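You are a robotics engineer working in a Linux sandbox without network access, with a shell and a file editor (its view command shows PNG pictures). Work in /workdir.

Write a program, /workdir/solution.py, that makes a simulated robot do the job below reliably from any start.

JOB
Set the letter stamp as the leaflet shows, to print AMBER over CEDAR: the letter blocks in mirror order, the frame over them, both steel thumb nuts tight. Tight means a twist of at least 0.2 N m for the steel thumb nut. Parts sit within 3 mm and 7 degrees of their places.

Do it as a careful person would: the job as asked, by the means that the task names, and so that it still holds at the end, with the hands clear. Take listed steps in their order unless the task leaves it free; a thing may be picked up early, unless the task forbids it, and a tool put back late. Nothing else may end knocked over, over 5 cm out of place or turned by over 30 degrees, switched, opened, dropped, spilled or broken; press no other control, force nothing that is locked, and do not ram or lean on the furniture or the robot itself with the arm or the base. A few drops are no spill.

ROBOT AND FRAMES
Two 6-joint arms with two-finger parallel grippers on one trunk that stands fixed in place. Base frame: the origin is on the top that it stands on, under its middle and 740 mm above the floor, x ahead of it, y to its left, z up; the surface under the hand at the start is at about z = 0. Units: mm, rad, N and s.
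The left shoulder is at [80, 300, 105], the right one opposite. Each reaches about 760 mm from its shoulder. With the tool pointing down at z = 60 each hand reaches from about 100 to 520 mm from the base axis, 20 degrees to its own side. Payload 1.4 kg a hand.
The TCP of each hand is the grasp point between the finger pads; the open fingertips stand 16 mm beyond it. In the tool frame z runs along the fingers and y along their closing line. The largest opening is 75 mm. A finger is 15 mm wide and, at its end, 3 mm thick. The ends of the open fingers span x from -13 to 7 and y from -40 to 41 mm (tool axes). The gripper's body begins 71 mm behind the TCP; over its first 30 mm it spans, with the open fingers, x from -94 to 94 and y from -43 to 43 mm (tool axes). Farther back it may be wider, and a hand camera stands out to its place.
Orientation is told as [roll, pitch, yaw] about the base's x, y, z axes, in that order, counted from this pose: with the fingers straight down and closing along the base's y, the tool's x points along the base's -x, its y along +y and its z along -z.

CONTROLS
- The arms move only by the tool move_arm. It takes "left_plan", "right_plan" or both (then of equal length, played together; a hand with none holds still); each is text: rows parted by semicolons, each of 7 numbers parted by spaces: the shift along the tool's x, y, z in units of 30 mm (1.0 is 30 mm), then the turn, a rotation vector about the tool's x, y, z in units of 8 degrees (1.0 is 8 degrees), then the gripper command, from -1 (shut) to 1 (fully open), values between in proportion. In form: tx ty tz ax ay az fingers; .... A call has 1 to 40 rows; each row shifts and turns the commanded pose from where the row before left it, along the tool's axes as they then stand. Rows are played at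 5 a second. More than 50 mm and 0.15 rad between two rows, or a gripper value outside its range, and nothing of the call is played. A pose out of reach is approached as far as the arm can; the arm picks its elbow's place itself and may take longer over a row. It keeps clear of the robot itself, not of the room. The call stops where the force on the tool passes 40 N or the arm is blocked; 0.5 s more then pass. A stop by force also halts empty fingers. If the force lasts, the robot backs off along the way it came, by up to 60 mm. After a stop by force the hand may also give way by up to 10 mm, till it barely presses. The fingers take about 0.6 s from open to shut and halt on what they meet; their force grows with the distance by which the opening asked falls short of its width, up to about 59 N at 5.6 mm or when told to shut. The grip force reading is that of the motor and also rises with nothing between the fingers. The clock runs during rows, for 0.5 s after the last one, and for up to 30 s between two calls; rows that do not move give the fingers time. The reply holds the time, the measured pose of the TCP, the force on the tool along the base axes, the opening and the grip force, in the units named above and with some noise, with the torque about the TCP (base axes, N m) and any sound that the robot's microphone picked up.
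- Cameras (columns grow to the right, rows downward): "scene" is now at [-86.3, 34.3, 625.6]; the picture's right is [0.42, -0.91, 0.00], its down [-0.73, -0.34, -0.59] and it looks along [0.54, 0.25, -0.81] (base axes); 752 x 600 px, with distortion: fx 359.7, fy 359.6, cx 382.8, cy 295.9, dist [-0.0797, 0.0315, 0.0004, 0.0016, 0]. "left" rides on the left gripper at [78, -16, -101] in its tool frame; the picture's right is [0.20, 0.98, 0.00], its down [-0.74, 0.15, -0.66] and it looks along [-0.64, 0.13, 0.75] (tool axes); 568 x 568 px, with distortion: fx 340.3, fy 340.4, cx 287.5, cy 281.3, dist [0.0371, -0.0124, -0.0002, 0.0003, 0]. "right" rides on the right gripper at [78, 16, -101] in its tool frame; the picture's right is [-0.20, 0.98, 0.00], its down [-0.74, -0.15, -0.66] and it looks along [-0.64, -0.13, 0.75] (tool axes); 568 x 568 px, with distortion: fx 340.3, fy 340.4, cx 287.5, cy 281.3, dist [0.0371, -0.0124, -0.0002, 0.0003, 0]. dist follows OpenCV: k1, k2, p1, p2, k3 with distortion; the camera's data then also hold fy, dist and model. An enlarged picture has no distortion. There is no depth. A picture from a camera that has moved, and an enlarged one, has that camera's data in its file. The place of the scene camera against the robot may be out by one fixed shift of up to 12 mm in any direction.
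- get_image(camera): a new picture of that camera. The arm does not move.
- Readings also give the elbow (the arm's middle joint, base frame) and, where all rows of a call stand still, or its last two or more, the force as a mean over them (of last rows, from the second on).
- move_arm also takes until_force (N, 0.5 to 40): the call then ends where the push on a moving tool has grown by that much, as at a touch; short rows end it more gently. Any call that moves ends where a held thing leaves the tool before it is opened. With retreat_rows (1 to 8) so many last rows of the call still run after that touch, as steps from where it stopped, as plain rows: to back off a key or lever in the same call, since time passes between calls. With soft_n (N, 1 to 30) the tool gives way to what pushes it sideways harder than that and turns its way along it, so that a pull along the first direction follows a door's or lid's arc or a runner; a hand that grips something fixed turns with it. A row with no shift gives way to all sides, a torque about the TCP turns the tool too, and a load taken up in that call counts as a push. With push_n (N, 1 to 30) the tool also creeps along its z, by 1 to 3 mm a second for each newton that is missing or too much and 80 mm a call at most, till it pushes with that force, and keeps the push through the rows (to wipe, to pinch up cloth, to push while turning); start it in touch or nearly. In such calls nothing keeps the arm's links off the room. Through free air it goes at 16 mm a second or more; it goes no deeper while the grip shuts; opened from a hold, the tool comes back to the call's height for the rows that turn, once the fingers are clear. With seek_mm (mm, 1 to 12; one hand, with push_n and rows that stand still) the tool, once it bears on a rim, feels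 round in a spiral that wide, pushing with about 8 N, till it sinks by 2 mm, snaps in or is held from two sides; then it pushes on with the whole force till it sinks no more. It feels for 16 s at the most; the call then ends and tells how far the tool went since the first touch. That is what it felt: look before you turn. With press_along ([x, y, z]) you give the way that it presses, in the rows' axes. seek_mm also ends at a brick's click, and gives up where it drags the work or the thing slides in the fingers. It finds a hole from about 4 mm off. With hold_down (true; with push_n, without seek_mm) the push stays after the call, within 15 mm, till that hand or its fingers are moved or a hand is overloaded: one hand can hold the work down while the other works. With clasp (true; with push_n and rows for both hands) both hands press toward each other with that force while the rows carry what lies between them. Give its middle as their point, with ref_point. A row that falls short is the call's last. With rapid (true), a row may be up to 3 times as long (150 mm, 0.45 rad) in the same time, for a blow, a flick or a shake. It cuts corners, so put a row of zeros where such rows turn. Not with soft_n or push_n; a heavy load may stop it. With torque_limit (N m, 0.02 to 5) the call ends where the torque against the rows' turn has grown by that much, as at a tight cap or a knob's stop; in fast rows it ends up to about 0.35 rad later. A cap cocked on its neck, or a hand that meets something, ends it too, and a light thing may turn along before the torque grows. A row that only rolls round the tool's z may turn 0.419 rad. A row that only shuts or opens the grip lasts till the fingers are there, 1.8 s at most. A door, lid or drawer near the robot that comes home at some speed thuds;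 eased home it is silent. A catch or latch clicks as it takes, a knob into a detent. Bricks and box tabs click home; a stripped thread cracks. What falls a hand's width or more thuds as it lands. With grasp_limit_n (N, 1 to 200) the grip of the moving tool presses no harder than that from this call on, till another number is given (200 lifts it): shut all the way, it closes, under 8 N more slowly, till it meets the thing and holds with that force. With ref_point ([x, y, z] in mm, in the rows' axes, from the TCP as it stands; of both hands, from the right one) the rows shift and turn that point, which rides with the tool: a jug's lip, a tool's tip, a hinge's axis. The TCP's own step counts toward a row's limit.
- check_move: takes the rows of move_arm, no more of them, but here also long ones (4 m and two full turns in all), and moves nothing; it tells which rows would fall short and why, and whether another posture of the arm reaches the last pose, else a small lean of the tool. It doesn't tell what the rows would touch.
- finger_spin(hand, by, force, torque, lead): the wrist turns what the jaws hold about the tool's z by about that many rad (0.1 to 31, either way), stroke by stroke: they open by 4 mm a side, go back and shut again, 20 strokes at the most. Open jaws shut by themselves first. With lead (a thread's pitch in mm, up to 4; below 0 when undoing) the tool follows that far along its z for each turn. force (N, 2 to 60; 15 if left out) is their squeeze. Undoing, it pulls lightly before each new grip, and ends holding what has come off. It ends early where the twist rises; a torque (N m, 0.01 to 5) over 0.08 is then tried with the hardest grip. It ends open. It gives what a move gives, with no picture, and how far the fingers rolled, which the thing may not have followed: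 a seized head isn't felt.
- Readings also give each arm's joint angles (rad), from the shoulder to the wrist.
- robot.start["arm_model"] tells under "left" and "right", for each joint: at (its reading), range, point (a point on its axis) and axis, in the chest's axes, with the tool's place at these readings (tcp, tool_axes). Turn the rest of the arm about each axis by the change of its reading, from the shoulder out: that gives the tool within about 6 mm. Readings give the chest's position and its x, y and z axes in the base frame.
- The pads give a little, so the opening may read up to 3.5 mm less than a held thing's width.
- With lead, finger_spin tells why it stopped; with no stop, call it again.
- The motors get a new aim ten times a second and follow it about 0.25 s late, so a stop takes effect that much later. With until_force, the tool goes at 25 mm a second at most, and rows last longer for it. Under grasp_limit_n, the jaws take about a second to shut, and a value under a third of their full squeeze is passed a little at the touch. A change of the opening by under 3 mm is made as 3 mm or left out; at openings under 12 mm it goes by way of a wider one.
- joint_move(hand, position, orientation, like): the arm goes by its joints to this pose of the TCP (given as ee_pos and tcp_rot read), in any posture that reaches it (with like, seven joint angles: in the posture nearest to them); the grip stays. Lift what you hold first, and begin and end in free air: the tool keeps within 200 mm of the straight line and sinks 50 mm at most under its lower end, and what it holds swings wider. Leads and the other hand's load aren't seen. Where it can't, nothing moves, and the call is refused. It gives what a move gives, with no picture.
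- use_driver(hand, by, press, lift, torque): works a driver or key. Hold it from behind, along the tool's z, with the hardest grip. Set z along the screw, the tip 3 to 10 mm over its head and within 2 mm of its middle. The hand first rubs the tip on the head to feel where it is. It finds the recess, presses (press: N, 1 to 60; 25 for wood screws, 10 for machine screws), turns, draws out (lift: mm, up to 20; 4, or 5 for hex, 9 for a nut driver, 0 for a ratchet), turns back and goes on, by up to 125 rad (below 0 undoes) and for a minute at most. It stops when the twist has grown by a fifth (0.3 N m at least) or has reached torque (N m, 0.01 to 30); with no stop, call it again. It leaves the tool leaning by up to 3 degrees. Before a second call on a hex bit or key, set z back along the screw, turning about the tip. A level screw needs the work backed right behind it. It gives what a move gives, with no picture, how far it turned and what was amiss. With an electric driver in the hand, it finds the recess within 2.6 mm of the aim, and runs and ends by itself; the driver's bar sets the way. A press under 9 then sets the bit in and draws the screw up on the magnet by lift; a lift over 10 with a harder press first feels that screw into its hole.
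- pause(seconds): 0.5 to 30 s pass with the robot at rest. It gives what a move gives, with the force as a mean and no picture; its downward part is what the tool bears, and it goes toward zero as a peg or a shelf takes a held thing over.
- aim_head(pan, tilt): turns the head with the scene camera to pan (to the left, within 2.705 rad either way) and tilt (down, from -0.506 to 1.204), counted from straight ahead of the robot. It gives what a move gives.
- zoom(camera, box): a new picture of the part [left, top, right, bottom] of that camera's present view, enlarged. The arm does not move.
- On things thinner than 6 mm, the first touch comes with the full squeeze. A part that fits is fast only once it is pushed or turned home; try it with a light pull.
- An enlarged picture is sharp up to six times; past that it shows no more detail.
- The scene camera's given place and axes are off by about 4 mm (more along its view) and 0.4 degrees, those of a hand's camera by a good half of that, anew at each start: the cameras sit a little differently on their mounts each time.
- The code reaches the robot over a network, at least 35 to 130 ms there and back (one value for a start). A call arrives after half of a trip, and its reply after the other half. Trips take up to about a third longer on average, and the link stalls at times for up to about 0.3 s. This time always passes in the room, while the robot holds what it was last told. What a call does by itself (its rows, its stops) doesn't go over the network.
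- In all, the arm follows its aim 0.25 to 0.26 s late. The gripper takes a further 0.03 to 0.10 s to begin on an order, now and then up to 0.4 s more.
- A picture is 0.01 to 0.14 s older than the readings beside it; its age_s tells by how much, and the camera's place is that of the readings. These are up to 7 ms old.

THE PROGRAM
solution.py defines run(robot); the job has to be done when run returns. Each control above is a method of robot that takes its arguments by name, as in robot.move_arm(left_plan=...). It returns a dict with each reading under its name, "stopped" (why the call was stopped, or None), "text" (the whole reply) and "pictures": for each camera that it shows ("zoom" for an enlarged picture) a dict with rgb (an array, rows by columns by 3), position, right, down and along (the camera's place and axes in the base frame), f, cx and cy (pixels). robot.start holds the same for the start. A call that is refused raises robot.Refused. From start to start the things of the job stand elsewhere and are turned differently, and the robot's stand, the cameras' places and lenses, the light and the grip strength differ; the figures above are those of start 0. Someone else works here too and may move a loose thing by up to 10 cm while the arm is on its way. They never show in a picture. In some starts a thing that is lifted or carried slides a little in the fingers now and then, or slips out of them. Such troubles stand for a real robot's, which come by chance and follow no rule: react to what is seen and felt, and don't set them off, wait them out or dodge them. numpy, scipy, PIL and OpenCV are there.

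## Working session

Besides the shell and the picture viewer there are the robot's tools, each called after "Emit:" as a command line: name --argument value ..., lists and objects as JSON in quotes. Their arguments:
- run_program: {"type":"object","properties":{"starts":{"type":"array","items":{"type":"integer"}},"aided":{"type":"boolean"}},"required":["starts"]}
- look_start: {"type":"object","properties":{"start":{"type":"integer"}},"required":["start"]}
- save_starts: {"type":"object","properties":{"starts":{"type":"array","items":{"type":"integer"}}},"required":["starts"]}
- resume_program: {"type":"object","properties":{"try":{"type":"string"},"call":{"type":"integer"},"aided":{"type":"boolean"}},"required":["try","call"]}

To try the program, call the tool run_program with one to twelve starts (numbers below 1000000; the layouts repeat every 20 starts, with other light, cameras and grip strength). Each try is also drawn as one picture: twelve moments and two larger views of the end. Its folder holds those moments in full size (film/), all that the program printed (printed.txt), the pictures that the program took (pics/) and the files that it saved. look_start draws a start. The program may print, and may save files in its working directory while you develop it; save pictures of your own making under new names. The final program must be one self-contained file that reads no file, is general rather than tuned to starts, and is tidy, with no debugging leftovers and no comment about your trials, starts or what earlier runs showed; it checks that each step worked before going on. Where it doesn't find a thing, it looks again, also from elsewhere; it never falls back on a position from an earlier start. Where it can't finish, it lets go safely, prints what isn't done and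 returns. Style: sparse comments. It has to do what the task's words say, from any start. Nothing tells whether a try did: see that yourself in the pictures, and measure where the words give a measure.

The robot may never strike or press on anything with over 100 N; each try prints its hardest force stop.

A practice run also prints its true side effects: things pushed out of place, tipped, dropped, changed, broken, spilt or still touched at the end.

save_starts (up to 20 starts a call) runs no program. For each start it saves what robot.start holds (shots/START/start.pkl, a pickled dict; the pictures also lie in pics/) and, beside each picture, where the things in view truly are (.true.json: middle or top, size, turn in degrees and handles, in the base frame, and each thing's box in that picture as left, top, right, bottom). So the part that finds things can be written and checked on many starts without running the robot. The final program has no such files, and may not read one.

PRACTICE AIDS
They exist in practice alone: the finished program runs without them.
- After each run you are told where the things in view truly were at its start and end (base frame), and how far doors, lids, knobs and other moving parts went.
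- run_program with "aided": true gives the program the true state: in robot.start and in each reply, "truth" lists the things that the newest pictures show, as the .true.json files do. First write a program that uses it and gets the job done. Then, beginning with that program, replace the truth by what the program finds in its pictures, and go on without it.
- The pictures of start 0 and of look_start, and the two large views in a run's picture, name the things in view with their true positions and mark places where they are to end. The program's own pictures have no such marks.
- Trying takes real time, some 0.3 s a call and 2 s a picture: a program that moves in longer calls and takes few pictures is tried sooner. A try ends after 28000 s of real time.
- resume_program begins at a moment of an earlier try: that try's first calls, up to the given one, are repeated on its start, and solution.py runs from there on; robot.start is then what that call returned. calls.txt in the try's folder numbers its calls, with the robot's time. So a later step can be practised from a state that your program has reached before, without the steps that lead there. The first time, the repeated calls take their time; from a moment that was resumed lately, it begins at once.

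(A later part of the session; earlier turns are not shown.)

View /tmp/a.png

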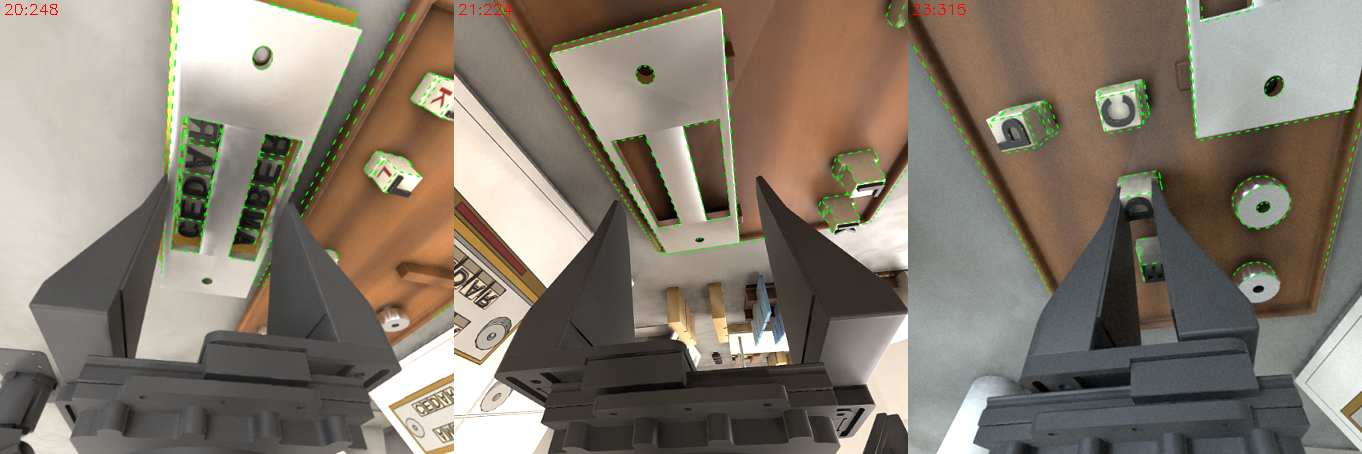

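```bash
cd /workdir && ls && wc -l src/*.py devlog.py && cat build.sh && cat src/a_geom.py src/b_vision.py
```

```text
base0.py
build.sh
dev.py
dev.txt
devlog.py
dimfit.py
exp_arm.py
lg.sh
mont.py
multi.py
pics
replay.py
runs
shots
show.py
sm.sh
solution.py
src
src_old
start0
summ.py
t1.py
t2.py
t3.py
t4.py
t5.py
t6.py
t7.py
t8.py
t9.py
u1.py
u10.py
u11.py
u12.py
u13.py
u14.py
u15.py
u2.py
u3.py
u4.py
u5.py
u6.py
u7.py
u8.py
u9.py
v1.py
v2.py
v3.py
x1.py
x2.py
x_done.py
  134 src/a_geom.py
  297 src/b_vision.py
   78 src/c_parts.py
  256 src/d_hand.py
  218 src/e_world.py
  380 src/f_job.py
   63 devlog.py
 1426 total
#!/bin/sh
cd /workdir; cat src/*.py > solution.py
if [ "$1" != final ]; then cat devlog.py "$@" >> solution.py; fi
python -c "import ast;ast.parse(open('solution.py').read())"
"""Sets a letter stamp to print AMBER over CEDAR: letter blocks, locking frame, two thumb nuts."""
import cmath
import itertools
import math

import cv2
import numpy as np
from scipy import ndimage
from scipy.spatial.transform import Rotation

rad, deg = math.radians, math.degrees
UP = np.array([0., 0., 1.])
TOOL_DOWN = np.diag([-1., 1., -1.])


# ---------------------------------------------------------------- poses

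def pose(p=(0, 0, 0), R=None):
    T = np.eye(4)
    T[:3, 3] = p
    if R is not None:
        T[:3, :3] = R
    return T


def turn(v):
    return cv2.Rodrigues(np.asarray(v, float))[0]


def turn_vector(R):
    return Rotation.from_matrix(R[:3, :3]).as_rotvec()


def flat(x, y, z, yaw):
    return pose((x, y, z), turn((0, 0, yaw)))


def hand_down(x, y, z, yaw):
    return pose((x, y, z), turn((0, 0, yaw)) @ TOOL_DOWN)


def inv(T):
    return pose(-T[:3, :3].T @ T[:3, 3], T[:3, :3].T)


def apply(T, P):
    return np.asarray(P, float) @ T[:3, :3].T + T[:3, 3]


def shifted(T, d):
    return pose(T[:3, 3] + d, T[:3, :3])


def nudged(T, d):
    """T shifted by d[:3] and turned about its own origin by d[3:], in the outer axes."""
    return pose(T[:3, 3] + d[:3], turn(d[3:]) @ T[:3, :3])


def gap(A, B):
    """The nudge that takes B to A."""
    return np.r_[A[:3, 3] - B[:3, 3], turn_vector(A[:3, :3] @ B[:3, :3].T)]


def yaw_of(T):
    return math.atan2(T[1, 0], T[0, 0])


def hand_yaw(T):
    return math.atan2(-T[0, 1], T[1, 1])


def tilt_of(T):
    return math.acos(min(1., max(-1., T[2, 2])))


def wrap(a, period=2 * math.pi):
    return (a + period / 2) % period - period / 2


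def norm(v):
    return float(np.linalg.norm(v))


class Chain:
    """Kinematics of one arm."""

    def __init__(self, model, chest):
        self.used = [i for i, a in enumerate(model['axis']) if norm(a) > .5]
        self.zero = np.array(model['at'])[self.used]
        self.range = np.array(model['range'])[self.used]
        self.point = apply(chest, np.array(model['point'])[self.used])
        self.axis = np.array(model['axis'])[self.used] @ chest[:3, :3].T
        self.axis /= np.linalg.norm(self.axis, axis=1, keepdims=True)
        axes = Rotation.from_matrix(np.array(model['tool_axes']).T).as_matrix()
        self.tool = chest @ pose(model['tcp'], axes)
        self.across = np.cross(self.axis[5], self.axis[4])
        self.wrist = apply(inv(self.tool), self.point[5] + self.axis[5] * ((self.point[4] - self.point[5]) @ self.axis[5]))

    def forward(self, q):
        """The tool's pose and its Jacobian."""
        T, points, axes = np.eye(4), [], []
        for angle, p, a in zip(q - self.zero, self.point, self.axis):
            points.append(apply(T, p))
            axes.append(T[:3, :3] @ a)
            R = turn(a * angle)
            T = T @ pose(p - R @ p, R)
        T = T @ self.tool
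        axes = np.array(axes)
        return T, np.vstack([np.cross(axes, T[:3, 3] - np.array(points)).T, axes.T])

    def solve(self, T):
        """Joint angles for a pose, elbow up, and how far the tightest joint is from its limit (below 0: too far)."""
        pitch_axis, yaw_axis, roll_axis = self.axis[[1, 4, 5]]
        ahead = np.array([pitch_axis[1], -pitch_axis[0], 0])
        wrist = apply(T, self.wrist) - self.point[0]
        bearing = wrap(math.atan2(wrist[1], wrist[0]) - math.atan2(ahead[1], ahead[0]))
        R = turn(-bearing * UP) @ T[:3, :3] @ self.tool[:3, :3].T
        yaw = math.asin(np.clip(pitch_axis @ roll_axis, -1, 1)) - math.asin(np.clip(pitch_axis @ R @ roll_axis, -1, 1))
        yawed = turn(yaw_axis * yaw)

        def planar(v):
            return complex(v @ ahead, -v[2])

        pitch = cmath.phase(planar(R @ roll_axis) / planar(yawed @ roll_axis))
        roll = (turn(pitch_axis * pitch) @ yawed).T @ R @ yaw_axis
        roll = math.atan2(roll @ self.across, roll @ yaw_axis)
        upper, fore = planar(self.point[2] - self.point[1]), planar(self.point[3] - self.point[2])
        reach = (complex(math.hypot(wrist[0], wrist[1]), -wrist[2]) - planar(self.point[1] - self.point[0])
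                 - planar(apply(self.tool, self.wrist) - self.point[3]) * cmath.exp(1j * pitch))
        bend = (abs(reach) ** 2 - abs(upper) ** 2 - abs(fore) ** 2) / (2 * abs(upper) * abs(fore))
        elbow = math.acos(np.clip(bend, -1, 1)) - cmath.phase(fore / upper)
        shoulder = cmath.phase(reach / (upper + fore * cmath.exp(1j * elbow)))
        q = self.zero + (bearing * self.axis[0, 2], shoulder, elbow, pitch - shoulder - elbow, yaw, roll)
        return q, float(min(np.minimum(q - self.range[:, 0], self.range[:, 1] - q).min(), 3 * (.97 - abs(bend))))


# ---------------------------------------------------------------- pictures and edge fitting

class View:
    """One picture with its camera."""

    def __init__(self, pic):
        axes = np.array([pic['right'], pic['down'], pic['along']], float).T
        self.T = self.given = pose(pic['position'], Rotation.from_matrix(axes).as_matrix())
        self.f = np.array([pic['f'], pic.get('fy', pic['f'])])
        self.c = np.array([pic['cx'], pic['cy']])
        self.dist = np.array(pic['dist'], float) if pic.get('dist') is not None else np.zeros(5)
        self.rgb = cv2.GaussianBlur(np.asarray(pic['rgb'], np.float32)[..., :3], (0, 0), .7)
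        self.tone = np.log(self.rgb + 25)
        self.h, self.w = self.rgb.shape[:2]
        self.free = np.ones((self.h, self.w), np.uint8)
        self.maps, self.lens = {}, 'wide'

    def colour(self, name):
        """A map from -1 to 1 of how much each pixel looks like brass, wood or red paint."""
        if name not in self.maps:
            tone = np.log(self.rgb + 8)
            a, b = tone[..., 0] - tone[..., 1] - .05, tone[..., 1] - tone[..., 2] - .09
            margins = {'brass': (b - .45, .6 * b - a), 'red': (a - .3, a - b - .25),
                       'wood': (a - .17, b - .1, a - .55 * b, 2.2 * b - a)}[name]
            self.maps[name] = np.clip(np.min(margins, 0) / .06, -1, 1)
        return self.maps[name]

    def local(self, P):
        return (np.asarray(P, float) - self.T[:3, 3]) @ self.T[:3, :3]

    def pixels(self, C):
        z = np.maximum(C[..., 2], 1.)
        x, y = np.clip(C[..., 0] / z, -1.8, 1.8), np.clip(C[..., 1] / z, -1.8, 1.8)
        k1, k2, p1, p2, _ = self.dist
        r2 = x * x + y * y
        s = 1 + (k1 + k2 * np.minimum(r2, 2.)) * np.minimum(r2, 2.)
        return np.stack([x * s + 2 * p1 * x * y + p2 * (r2 + 2 * x * x),
                         y * s + p1 * (r2 + 2 * y * y) + 2 * p2 * x * y], -1) * self.f + self.c

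    def project(self, P):
        return self.pixels(self.local(P))

    def on_level(self, uv, z):
        """Where the rays through pixels meet the level z."""
        K = np.array([[self.f[0], 0, self.c[0]], [0, self.f[1], self.c[1]], [0, 0, 1]])
        xy = cv2.undistortPoints(np.asarray(uv, float).reshape(-1, 1, 2), K, self.dist)[:, 0]
        d = np.c_[xy, np.ones(len(xy))] @ self.T[:3, :3].T
        return self.T[:3, 3] + d * ((z - self.T[2, 3]) / np.minimum(d[:, 2], -1e-3))[:, None]

    def sample(self, image, uv):
        uv = np.asarray(uv, np.float32)
        grid = uv.reshape(-1, 2)
        n = len(grid)
        grid = np.resize(grid, (n // 512 + 1, 512, 2))
        out = cv2.remap(image, grid, None, cv2.INTER_LINEAR, borderMode=cv2.BORDER_REPLICATE)
        return out.reshape((-1,) + image.shape[2:])[:n].reshape(uv.shape[:-1] + image.shape[2:])

    def shows(self, uv, margin=2):
        u, v = np.rint(uv[..., 0]).astype(int), np.rint(uv[..., 1]).astype(int)
        inside = (u >= margin) & (u < self.w - margin) & (v >= margin) & (v < self.h - margin)
        return inside & (self.free[np.clip(v, 0, self.h - 1), np.clip(u, 0, self.w - 1)] > 0)

    def cover(self, P, grow=2):
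        """Leaves out the part of the picture that the hull of the points P fills."""
        hull = cv2.convexHull(np.rint(self.project(P)).astype(np.int32))
        cv2.fillConvexPoly(self.free, hull, 0)
        cv2.polylines(self.free, [hull], True, 0, max(1, int(2 * grow)))


def box_corners(lo, hi):
    return np.array([[x, y, z] for x in (lo[0], hi[0]) for y in (lo[1], hi[1]) for z in (lo[2], hi[2])], float)


def loop(points):
    return [(points[i - 1], points[i]) for i in range(len(points))]


def rectangle(x, y, half_x, half_y, z):
    return loop([(x - half_x, y - half_y, z), (x + half_x, y - half_y, z),
                 (x + half_x, y + half_y, z), (x - half_x, y + half_y, z)])


def circle(x, y, r, z, n=16):
    r *= 1 / math.cos(math.pi / n)
    return loop([(x + r * math.cos(a), y + r * math.sin(a), z) for a in np.arange(n) * 2 * math.pi / n])


def uprights(half_x, half_y, z0, z1):
    return [((x, y, z0), (x, y, z1)) for x in (-half_x, half_x) for y in (-half_y, half_y)]


def grid(xs, ys, z, sign):
    return [(x, y, z, sign) for x in xs for y in ys]


class Shape:
    """A part as straight edges, upright cylinders (x, y, r, z0, z1), boxes that hide things, and spots
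    (x, y, z, sign) that do or don't have the colour of what it stands on."""

    def __init__(self, edges=(), boxes=(), posts=(), spots=(), frames=None):
        self.edges = np.array(edges, float).reshape(-1, 2, 3)
        self.boxes = np.array(boxes, float).reshape(-1, 2, 3)
        self.posts = np.array(posts, float).reshape(-1, 5)
        self.spots = np.array(spots, float).reshape(-1, 4)
        self.frames = np.array([np.eye(4)] * len(self.boxes) if frames is None else frames).reshape(-1, 4, 4)

    @staticmethod
    def joined(members):
        edges, boxes, posts, spots, frames = [], [], [], [], []
        for shape, T in members:
            edges += list(apply(T, shape.edges))
            boxes += list(shape.boxes)
            frames += list(shape.frames @ inv(T))
            spots += [(*apply(T, s[:3]), s[3]) for s in shape.spots]
            for x, y, r, z0, z1 in shape.posts:
                a, b = apply(T, [(x, y, z0), (x, y, z1)])
                if b[2] - a[2] > .9 * (z1 - z0):
                    posts.append((a[0], a[1], r, a[2], b[2]))
        return Shape(edges, boxes, posts, spots, frames)

    def hides(self, P, eye):
        """Which of the points P are hidden from the eye."""
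        both = np.vstack([P, eye]) @ self.frames[:, :3, :3].transpose(0, 2, 1) + self.frames[:, None, :3, 3]
        P, d = both[:, :-1], both[:, -1:] - both[:, :-1]
        d = np.where(np.abs(d) < 1e-9, 1e-9, d)
        a, b = (self.boxes[:, :1] + .05 - P) / d, (self.boxes[:, 1:] - .05 - P) / d
        near, far = np.minimum(a, b).max(2), np.maximum(a, b).min(2)
        return ((far > np.maximum(near, 0)) & (near < 1)).any(0)

    def outline(self, eye):
        edges = [self.edges]
        for x, y, r, z0, z1 in self.posts:
            toward = math.atan2(eye[1] - y, eye[0] - x)
            spread = math.acos(min(1., r / max(r, math.hypot(eye[0] - x, eye[1] - y))))
            arc = [(x + r * math.cos(a), y + r * math.sin(a)) for a in toward + np.linspace(-spread, spread, 9)]
            edges.append([((*p, z0), (*p, z1)) for p in (arc[0], arc[-1])])
            edges.append([((*a, z0), (*b, z0)) for a, b in zip(arc, arc[1:])])
        return np.concatenate(edges)

    def visible(self, P, view, T, others):
        W, eye = apply(T, P), view.T[:3, 3]
        keep = view.shows(view.project(W), 4) & (view.local(W)[:, 2] > 20)
        keep[keep] = ~self.hides(P[keep], apply(inv(T), eye))
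        if others is not None:
            keep[keep] = ~others.hides(W[keep], eye)
        return keep

    def marks(self, view, T, others=None, spacing=12):
        """Short visible pieces of the edges: their middles and half-lengths, in the part's axes."""
        edges = self.outline(apply(inv(T), view.T[:3, 3]))
        ends = view.project(apply(T, edges))
        length = np.linalg.norm(ends[:, 1] - ends[:, 0], axis=1)
        count = np.clip(np.rint(length / spacing), 1, 60).astype(int) * (length > 3)
        which = np.repeat(np.arange(len(edges)), count)
        step = (edges[which, 1] - edges[which, 0]) / count[which, None]
        rank = np.arange(len(which)) - np.repeat(np.cumsum(count) - count, count)
        P = edges[which, 0] + step * (rank + .5)[:, None]
        keep = self.visible(P, view, T, others)
        return P[keep], step[keep] * .4

    def seen_spots(self, view, T, others=None):
        spots = self.spots[self.visible(self.spots[:, :3], view, T, others)]
        return view.project(apply(T, spots[:, :3])), spots[:, 3]

    def match(self, view, T, colour, others=None):
        """The share of the spots that have the colour expected."""
        uv, sign = self.seen_spots(view, T, others)
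        return float((sign * view.sample(view.colour(colour), uv)).mean() + 1) / 2 if len(uv) else 0.


def edge_profiles(view, W, half, reach):
    """Edge strength across each piece, and how its place across changes with a shift of the piece."""
    uv = view.project(W)
    along = view.project(W + half) - uv
    across = along[:, ::-1] * [1, -1] / np.maximum(np.linalg.norm(along, axis=1, keepdims=True), 1e-6)
    step = .5 if reach <= 8 else 1.
    offsets = np.arange(-reach - step, reach + step + .01, step)
    grid = (uv[:, None, None] + across[:, None, None] * offsets[None, :, None, None]
            + along[:, None, None] * np.linspace(-1, 1, 5)[None, None, :, None])
    line = view.sample(view.tone, grid).mean(2)
    strength = np.linalg.norm(line[:, 2:] - line[:, :-2], axis=2) / (2 * step)
    strength *= view.shows(grid[:, 1:-1, 2])
    slope = np.stack([((view.project(W + e) - uv) * across).sum(1) for e in np.eye(3) * .1], 1) * 10
    return offsets[1:-1], strength, slope


def edge_peaks(offsets, strength):
    """The few strongest edges on each profile: places and weights."""
    a, b, c = strength[:, :-2], strength[:, 1:-1], strength[:, 2:]
    height = np.where((b > a) & (b >= c) & (a > 0) & (c > 0), b, 0)
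    place = offsets[1:-1] + (offsets[1] - offsets[0]) * .5 * (a - c) / np.minimum(a - 2 * b + c, -1e-9)
    best = np.argsort(-height, axis=1)[:, :6]
    height, place = np.take_along_axis(height, best, 1), np.take_along_axis(place, best, 1)
    weight = height ** 2 / (height ** 2 + .03 ** 2) * np.sqrt(height / (height[:, :1] + 1e-9))
    return np.where(height > 0, place, 0), weight


class Fit:
    def __init__(self, T, support, count, information):
        self.T, self.support, self.count, self.information = T, support, count, information


def doubt(spread, T=np.eye(4)):
    """The covariance of a nudge, from its spread along and about the axes of T (mm and rad)."""
    axes = np.kron(np.eye(2), T[:3, :3])
    return axes @ np.diag(np.square(spread)) @ axes.T


def fit_edges(shape, T, views, covariance, reach, others=None, prior=None, spacing=12):
    """Moves a part from the pose T till its edges lie on those in the pictures, searching reach mm wide."""
    prior = T if prior is None else prior
    stiffness = np.linalg.inv(covariance)
    support, count, H = 0., 0, np.zeros((6, 6))
    for width in (reach, reach * .55, reach * .3, reach * .15, 0):
        rows, places, weights, widths = [], [], [], []
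        for view in views:
            P, half = shape.marks(view, T, others, spacing)
            if len(P) < 3:
                continue
            W = apply(T, P)
            pixels = max(3., min(60., width * view.f[0] / np.median(view.local(W)[:, 2])))
            offsets, strength, slope = edge_profiles(view, W, half @ T[:3, :3].T, math.ceil(pixels) + 1)
            place, weight = edge_peaks(offsets, strength)
            rows.append(np.c_[slope, np.cross(W - T[:3, 3], slope)])
            places.append(place)
            weights.append(weight)
            widths.append(np.full(len(P), pixels))
        if not rows:
            return Fit(T, 0., 0, H)
        J, place, weight, widths = (np.concatenate(a) for a in (rows, places, weights, widths))
        start, d = gap(T, prior), np.zeros(6)
        for scale in (.55, .5, .45, .4, .35, .3, .3, .3):
            sigma = widths * scale
            miss = place - (J @ d)[:, None]
            vote = weight * np.exp(-.5 * (miss / sigma[:, None]) ** 2)
            total = vote.sum(1)
            trust = total / (total + .15) / sigma ** 2 / 4
            H = (J * trust[:, None]).T @ J
            pull = J.T @ (trust * (vote * miss).sum(1) / (total + 1e-9))
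            d += np.linalg.solve(H + stiffness, pull - stiffness @ (start + d))
        T = nudged(T, d)
        support, count = float(np.minimum(vote.max(1) * 2, 1).mean()), len(J)
    return Fit(T, support, count, H)


def edge_maps(view, slack):
    """For eight directions: how much of an edge lies within some pixels, above the local average."""
    if slack not in view.maps:
        tone = cv2.GaussianBlur(view.tone, (0, 0), .8)
        gx, gy = (cv2.Sobel(tone, cv2.CV_32F, *o, scale=1 / 8) for o in ((1, 0), (0, 1)))
        xx, xy, yy = (gx * gx).sum(2), (gx * gy).sum(2), (gy * gy).sum(2)
        clear = cv2.erode(view.free, np.ones((3, 3), np.uint8))
        disc = cv2.getStructuringElement(cv2.MORPH_ELLIPSE, (2 * slack + 1,) * 2)
        view.maps[slack] = []
        for a in np.arange(8) * math.pi / 8:
            c, s = math.cos(a), math.sin(a)
            power = xx * c * c + 2 * xy * c * s + yy * s * s
            edge = power / (power + .025 ** 2) * (power / (xx + yy + 1e-12)) ** 4 * clear
            edge = cv2.blur(cv2.dilate(edge, disc), (slack + 1, slack + 1))
            view.maps[slack].append((edge - .7 * cv2.blur(edge, (41, 41))) * view.free)
    return view.maps[slack]


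def search_edges(shape, T, view, span, yaws=(0,), lifts=(0,), others=None, colour=None, slack=3, keep=4):
    """The likeliest poses of a part within span mm of T with their scores, best first."""
    maps, found = list(edge_maps(view, slack)), []
    if colour:
        maps.append(cv2.blur(view.colour(colour), (5, 5)) * view.free)
    n = max(2, int(min(220, span * view.f[0] / max(50., view.local(T[:3, 3])[2]))))
    maps = [cv2.copyMakeBorder(m, n, n, n, n, cv2.BORDER_CONSTANT, value=0) for m in maps]
    for yaw in yaws:
        for lift in lifts:
            U = nudged(T, np.array([0, 0, lift, 0, 0, yaw]))
            P, half = shape.marks(view, U, others, 9)
            if len(P) < 8:
                continue
            uv = view.project(apply(U, P))
            along = view.project(apply(U, P + half)) - uv
            kind = np.rint(np.arctan2(along[:, 0], -along[:, 1]) / (math.pi / 8)).astype(int) % 8
            terms = [(maps[k], p, 1 / len(P)) for p, k in zip(uv, kind)]
            if colour:
                spots, signs = shape.seen_spots(view, U, others)
                terms += [(maps[8], p, .4 * sign / len(signs)) for p, sign in zip(spots, signs)]
            score = np.zeros((2 * n + 1, 2 * n + 1), np.float32)
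            for image, p, weight in terms:
                u, v = np.rint(p).astype(int)
                score = cv2.scaleAdd(image[v:v + 2 * n + 1, u:u + 2 * n + 1], weight, score)
            middle, eye = uv.mean(0), view.T[:3, 3]
            for _ in range(2):
                _, best, _, (u, v) = cv2.minMaxLoc(score)
                cv2.circle(score, (u, v), 4 * slack, -1e3, -1)
                a, b = (np.r_[(m - view.c) / view.f, 1] for m in (middle, middle + (u - n, v - n)))
                R = turn(view.T[:3, :3] @ np.cross(a, b) / norm(a) / norm(b))
                found.append((best, pose(eye + R @ (U[:3, 3] - eye), R @ U[:3, :3])))
    return sorted(found, key=lambda f: -f[0])[:keep]
```

```bash
cd /workdir && cat src/c_parts.py src/d_hand.py
```

```text
# ---------------------------------------------------------------- the parts (origins: middle of the underside)

ROWS = (('AMBER', 17.03), ('CEDAR', -17.03))
PITCH, RIM, POCKET_DEPTH, STUD_X, STUD_TOP = 15.63, 21., 8., 64., 40.
TRAY_FLOOR = 6.
LETTER_TOP, GLYPH_TOP = 23., 26.4
FRAME_TOP, FRAME_HALF = 5.5, (78.05, 29.65)
NUT_RADIUS, NUT_BOSS, NUT_TOP, NUT_LEAD = 12.2, 4., 15.2, 6.7
TIP = 14.8


def letter_shape():
    profile = [(-10, 0), (10, 0), (10, 8), (7.5, 8), (7.5, LETTER_TOP), (-7.5, LETTER_TOP), (-7.5, 8), (-10, 8)]
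    edges = [((-6.5, y, z), (6.5, y, z)) for y, z in profile]
    for x in (-6.5, 6.5):
        edges += loop([(x, y, z) for y, z in profile])
    boxes = [((-6.5, -10, 0), (6.5, 10, 8)), ((-6.5, -7.5, 0), (6.5, 7.5, LETTER_TOP)),
             ((-5, -6.3, 0), (5, 6.3, GLYPH_TOP))]
    return Shape(edges, boxes, spots=grid((-6.5, 6.5), (0,), 12, -1) + grid((0,), (-10, 10), 4, -1)
                 + grid((0,), (0,), GLYPH_TOP, -1))


def holder_shape():
    edges = rectangle(0, 0, 82, 36, RIM) + rectangle(0, 0, 82, 36, 5) + uprights(82, 36, 5, RIM)
    for _, y in ROWS:
        for i in range(5):
            edges += rectangle((i - 2) * PITCH, y, 7, 10.5, RIM)
    for x in (-STUD_X, STUD_X):
        edges += circle(x, 0, 3, STUD_TOP, 8)
    spots = (grid(np.linspace(-77, 77, 10), (-32, 32), RIM, 1) + grid((-77, -47, 47, 77), (-18, 0, 18), RIM, 1)
             + grid(np.linspace(-77, 77, 6), (-43, 43), RIM, -1) + grid((-89, 89), np.linspace(-30, 30, 6), RIM, -1))
    shape = Shape(edges, [((-82, -36, 5), (82, 36, RIM))], [(x, 0, 3, RIM, STUD_TOP) for x in (-STUD_X, STUD_X)], spots)
    return shape


def frame_shape():
    (x, y), z = FRAME_HALF, FRAME_TOP
    edges = rectangle(0, 0, x, y, z) + rectangle(0, 0, x, y, 0)
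    for s in (-1, 1):
        edges += rectangle(0, s * 17.05, 38.7, 8.2, z) + circle(s * STUD_X, 0, 3.3, z, 10)
    boxes = [((-x, -y, 0), (-38.7, y, z)), ((38.7, -y, 0), (x, y, z)), ((-x, -8.85, 0), (x, 8.85, z)),
             ((-x, -y, 0), (x, -25.25, z)), ((-x, 25.25, 0), (x, y, z))]
    spots = grid((-72, -48, 48, 72), (-22, 22), z, -1) + grid((-45, -15, 15, 45), (0,), z, -1)
    return Shape(edges, boxes, spots=spots)


def nut_shape():
    edges = circle(0, 0, NUT_RADIUS, NUT_TOP, 16) + circle(0, 0, 3, NUT_TOP, 8)
    boxes = [((-a, -b, NUT_BOSS), (a, b, NUT_TOP)) for a, b in ((8.4, 8.4), (11, 4.5), (4.5, 11))]
    return Shape(edges, boxes, [(0, 0, NUT_RADIUS, NUT_BOSS, NUT_TOP)], grid((-6, 6), (-6, 6), NUT_TOP, -1))


def tray_shape():
    x, y = 159.7, 88.75
    spots = (grid(np.linspace(-150, 150, 15), (-80, -33, 14, 80), TRAY_FLOOR, 1)
             + grid(np.linspace(-150, 150, 11), (-y - 12, y + 12), 10, -1)
             + grid((-x - 12, x + 12), np.linspace(-80, 80, 7), 10, -1))
    return Shape(rectangle(0, 0, x, y, 10.2) + rectangle(0, 0, x, y, .7), [((-x, -y, .7), (x, y, 5.9))], spots=spots)


def finger_shape(opening):
    """The outlines of the open fingers as their own camera sees them."""
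    back = np.array([(7.3, 2.2, TIP - 1), (7.9, 6.8, -14), (8.85, 16.6, -40)])
    pad = np.array([(7, 0, TIP), (-5.7, 0, TIP), (-34.2, 0, -25)])
    lines = [(line + (0, opening / 2, 0)) * (1, s, 1) for line in (back, pad) for s in (-1, 1)]
    return Shape([edge for line in lines for edge in zip(line, line[1:])])


def finger_hulls(opening):
    sections = [[(x, y + opening / 2, z) for x in xs for y in (0, thick)] for xs, thick, z in
                (((-5.7, 7.3), 2.5, TIP), ((-26.5, 7.9), 6.8, -14), ((-56, 11), 25, -55))]
    hulls = [np.array(a + b) * (1, s, 1) for a, b in zip(sections, sections[1:]) for s in (-1, 1)]
    return hulls + [box_corners((-70, -62, -95), (18, 62, -56))]


LETTER, HOLDER, FRAME, NUT, TRAY = letter_shape(), holder_shape(), frame_shape(), nut_shape(), tray_shape()


# ---------------------------------------------------------------- what is believed, the cameras and the hands

class Trouble(Exception):
    """A step didn't work."""


class Belief:
    """One Kalman filter over the errors of arms and cameras and the places of tray and holder."""

    def __init__(self):
        self.x, self.P = np.zeros(0), np.zeros((0, 0))

    def add(self, spread):
        block = slice(len(self.x), len(self.x) + len(spread))
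        self.x = np.r_[self.x, np.zeros(len(spread))]
        self.P = np.pad(self.P, (0, len(spread)))
        self.loosen(block, spread)
        return block

    def loosen(self, block, spread, keep=1.):
        self.x[block] *= keep
        self.P[block] *= keep
        self.P[:, block] *= keep
        self.P[block, block] += np.diag(np.square(spread))

    def learn(self, C, S, moved, information):
        """Takes in a fit that moved a pose whose error is C x, with the covariance S before the fit."""
        gain = self.P @ C.T @ np.linalg.inv(S)
        self.x += gain @ moved
        self.P -= gain @ (S - np.linalg.inv(np.linalg.inv(S) + information)) @ gain.T


class Head:
    """The scene camera."""

    def __init__(self, robot, belief):
        self.robot, self.belief = robot, belief
        self.block = belief.add([8, 8, 8] + [rad(.5)] * 3)
        self.wide = None

    @property
    def T(self):
        return nudged(self.wide.given, self.belief.x[self.block])

    def basis(self):
        return np.eye(6)

    def place(self, view):
        view.T = nudged(view.given, self.belief.x[self.block])
        return view

    def aim(self, pan, tilt):
        self.robot.aim_head(pan=pan, tilt=tilt)
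        self.robot.pause(seconds=.5)
        self.belief.loosen(self.block, [1, 1, 1] + [rad(.1)] * 3)
        return self.picture()

    def picture(self):
        self.wide = View(self.robot.get_image(camera='scene')['pictures']['scene'])
        return self.place(self.wide)

    def zoom(self, points, margin):
        """An enlarged picture of some points and margin mm around them."""
        wide = self.place(self.wide)
        uv = wide.project(points)
        middle = (uv.min(0) + uv.max(0)) / 2
        half = np.ptp(uv, axis=0) / 2 + margin * wide.f / wide.local(points)[:, 2].mean()
        half = np.array([1.25, 1.]) * min(280., max(half[0] / 1.25, half[1], 40.))
        middle = np.clip(middle, half, (wide.w, wide.h) - half)
        box = [int(v) for v in (*(middle - half), *(middle + half))]
        return self.place(View(self.robot.zoom(camera='scene', box=box)['pictures']['zoom']))


class Hand:
    """One arm with its gripper and camera. Poses called M are as the arm reads them, those called T are true."""

    PLAY = np.array([1., 1., .8, rad(.3), rad(.3), rad(.3)])

    def __init__(self, robot, belief, side):
        start = robot.start
        self.robot, self.belief, self.side = robot, belief, side
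        self.chain = Chain(start['arm_model'][side], pose(start['chest position'], np.array(start['chest axes']).T))
        self.block = belief.add(np.r_[[rad(2.2)] * 6, [rad(.7)] * 4, [1.] * 3, self.PLAY])
        self.play = slice(self.block.stop - 6, self.block.stop)
        self.note(start)
        self.aim, self.opening = self.M, 75.
        self.lenses, self.mount = {}, np.eye(4)

    def note(self, reply):
        self.reply = reply
        turned = Rotation.from_euler('xyz', reply[self.side + '_tcp_rot']).as_matrix()
        self.M = pose(reply[self.side + '_ee_pos'], turned @ TOOL_DOWN)
        self.width = reply[self.side + '_width']

    def basis(self, M=None):
        """How the true pose depends on joint offsets, sag under the hand's weight, the arm's foot and play."""
        M = self.M if M is None else M
        J = self.chain.forward(self.chain.solve(M)[0])[1]
        lever = J[2] + np.cross(J[3:].T, M[:3, :3] @ (-25, 0, -120))[:, 2]
        return np.c_[J, J[:, 1:5] * lever[1:5] / (300, 300, 100, 100), np.eye(6)[:, :3], np.eye(6)]

    def true(self, M):
        return nudged(M, self.basis(M) @ self.belief.x[self.block])

    @property
    def T(self):
        return self.true(self.M)

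    def command(self, T):
        """The pose to ask for so that the hand truly gets to T."""
        M = T
        for _ in range(2):
            M = nudged(M, gap(T, self.true(M)))
        return M

    # pictures

    def place(self, view):
        view.T = self.T @ self.mount @ self.lenses[view.lens]
        return view

    def picture(self, lens='wide'):
        if lens == 'wide':
            view = View(self.robot.get_image(camera=self.side)['pictures'][self.side])
        else:
            view = View(self.robot.zoom(camera=self.side, box=CLOSE_UP)['pictures']['zoom'])
        view.lens = lens
        self.M = view.given @ inv(self.lenses.setdefault(lens, inv(self.M) @ view.given))
        view.T = self.mount @ self.lenses[lens]
        for hull in finger_hulls(self.width):
            view.cover(hull, .55 * view.f[0] / 140)
        return self.place(view)

    def find_fingers(self):
        """Sets the camera's place on the gripper by where it sees the open fingers."""
        view = View(self.robot.get_image(camera=self.side)['pictures'][self.side])
        view.T = self.lenses.setdefault('wide', inv(self.M) @ view.given)
        shape, covariance = finger_shape(self.width), doubt([2.5] * 3 + [rad(.2)] * 3)
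        guesses = [pose(U[:3, 3]) for _, U in search_edges(shape, np.eye(4), view, 9, keep=2)] + [np.eye(4)]
        fit = max((fit_edges(shape, U, [view], covariance, 5, prior=np.eye(4), spacing=7) for U in guesses),
                  key=lambda f: f.support)
        if fit.support > .75:
            self.mount = inv(fit.T)
        return fit.support > .75

    # moves

    def run(self, poses, openings=None, rest=0, **options):
        """Plays one row for each pose. Returns why it stopped early, if it did."""
        poses = list(poses) or [self.aim]
        openings = [self.opening] * len(poses) if openings is None else list(openings)
        steps = [(M, opening) for start, end, opening in zip([self.aim] + poses, poses, openings)
                 for M in self.line(end, 45, start)] + [(poses[-1], openings[-1])] * rest
        before, stopped = self.M, None
        for first in range(0, len(steps), 40):
            rows = []
            for M, self.opening in steps[first:first + 40]:
                step, self.aim = inv(self.aim) @ M, M
                rows.append((*step[:3, 3] / 30, *turn_vector(step) / rad(8), self.opening / 37.5 - 1))
            plan = ';'.join(' '.join('%.5f' % v for v in row) for row in rows)
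            self.note(self.robot.move_arm(**{self.side + '_plan': plan}, **options))
            stopped = self.reply['stopped'] or ('out of reach' if 'out of reach' in self.reply['text'] else None)
            if stopped or options:
                self.aim = self.M
            if stopped:
                break
        self.moved(before)
        return stopped

    def moved(self, before):
        d = gap(self.M, before)
        keep = math.exp(-(norm(d[:3]) + 100 * norm(d[3:]) + 8) / 150)
        self.belief.loosen(self.play, self.PLAY * math.sqrt(1 - keep ** 2), keep)

    def line(self, M, step=12., start=None, least=1):
        """Poses along the straight way to M."""
        start = self.aim if start is None else start
        d = gap(M, start)
        n = max(least, math.ceil(max(norm(d[:3]) / step, norm(d[3:]) / min(.145, step / 100))))
        return [nudged(start, d * (i + 1) / n) for i in range(n)]

    def reachable(self, M):
        """M, leant outward as far as the arm needs."""
        axis = np.cross(np.r_[M[:2, 3] - self.chain.point[0, :2], 0], UP)
        for lean in np.radians(np.arange(0, 62, 2.)):
            leant = nudged(M, np.r_[0, 0, 0, axis / norm(axis) * lean])
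            if self.chain.solve(leant)[1] > .015:
                return leant
        return M

    def polar(self, M):
        """A pose as bearing, distance and height from the arm's foot, then lean and roll from that bearing."""
        d = M[:2, 3] - self.chain.point[0, :2]
        bearing = math.atan2(d[1], d[0])
        R = turn(-bearing * UP) @ M[:3, :3]
        lean = np.cross(-UP, R[:, 2])
        lean *= math.atan2(norm(lean), -R[2, 2]) / max(norm(lean), 1e-9)
        return np.array([bearing, norm(d), M[2, 3], lean[0], lean[1], hand_yaw(turn(-lean) @ R)])

    def unpolar(self, bearing, distance, z, lean_x, lean_y, roll):
        local = pose((distance, 0, z), turn((lean_x, lean_y, 0)) @ turn(roll * UP) @ TOOL_DOWN)
        return flat(*self.chain.point[0, :2], 0, bearing) @ local

    def way(self, M, height):
        """Poses up to a height, round the arm's foot and down to M."""
        a, b = self.polar(self.aim), self.polar(M)
        top = (0, 0, 1, 0, 0, 0)
        corners = [a, a + np.multiply(top, max(0, height - a[2])), b + np.multiply(top, max(0, height - b[2])), b]
        poses = [self.aim]
        for (p, q), step in zip(zip(corners, corners[1:]), (14, 28, 18)):
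            n = math.ceil(norm((q - p) * (p[1], 1, 1, 250, 250, 220)) / step * 1.3)
            for t in np.arange(1, n + 1) / max(n, 1):
                eased = t - .3 * math.sin(2 * math.pi * t) / (2 * math.pi)
                poses += self.line(self.reachable(self.unpolar(*(p + (q - p) * eased))), 40, poses[-1])
        return poses[1:]

    def wind_up(self, M, start, rise):
        """Poses that come down on M with the slack of the gears always taken up the same way."""
        above = shifted(M, rise * UP)
        q = self.chain.solve(above)[0]
        wound = nudged(above, self.chain.forward(q)[1] @ np.radians(WIND_UP))
        return (self.line(wound, 10, start, 2) + [wound] + self.line(above, 10, wound, 3) + [above]
                + self.line(M, 6, above))

    def come_to(self, M, rise, height=None):
        """Comes down on M from rise mm above it; with a height, from afar and at that height."""
        poses = self.line(shifted(self.aim, rise * UP), 10) if height is None else self.way(shifted(M, rise * UP), height)
        self.check(self.run(poses + self.wind_up(M, (poses or [self.aim])[-1], rise), rest=2))

    def slide(self, d, step=6., rest=0):
        self.check(self.run(self.line(shifted(self.aim, d), step), rest=rest))

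    def check(self, stopped):
        if stopped:
            raise Trouble('the %s hand stopped: %s' % (self.side, stopped))

    def set_opening(self, opening, step=75.):
        start = self.width if self.opening < self.width else self.opening
        n = max(1, math.ceil(abs(opening - start) / step))
        openings = np.linspace(start, opening, n + 1)[1:]
        self.run([self.aim] * n, openings, rest=1)

    def grip(self, width):
        """Shuts the fingers gently on something of about that width; tells whether they hold it."""
        openings = list(np.arange(self.opening - 3.1, width - 7, -3.1)) + [0.]
        self.run([self.aim] * len(openings), openings, rest=1)
        return self.holds(width)

    def holds(self, width):
        return width - 4.2 < self.width < width + 1.2


CLOSE_UP = [137, 80, 437, 380]
WIND_UP = (1., 0, 0, 0, 2.1, 2.5)
```

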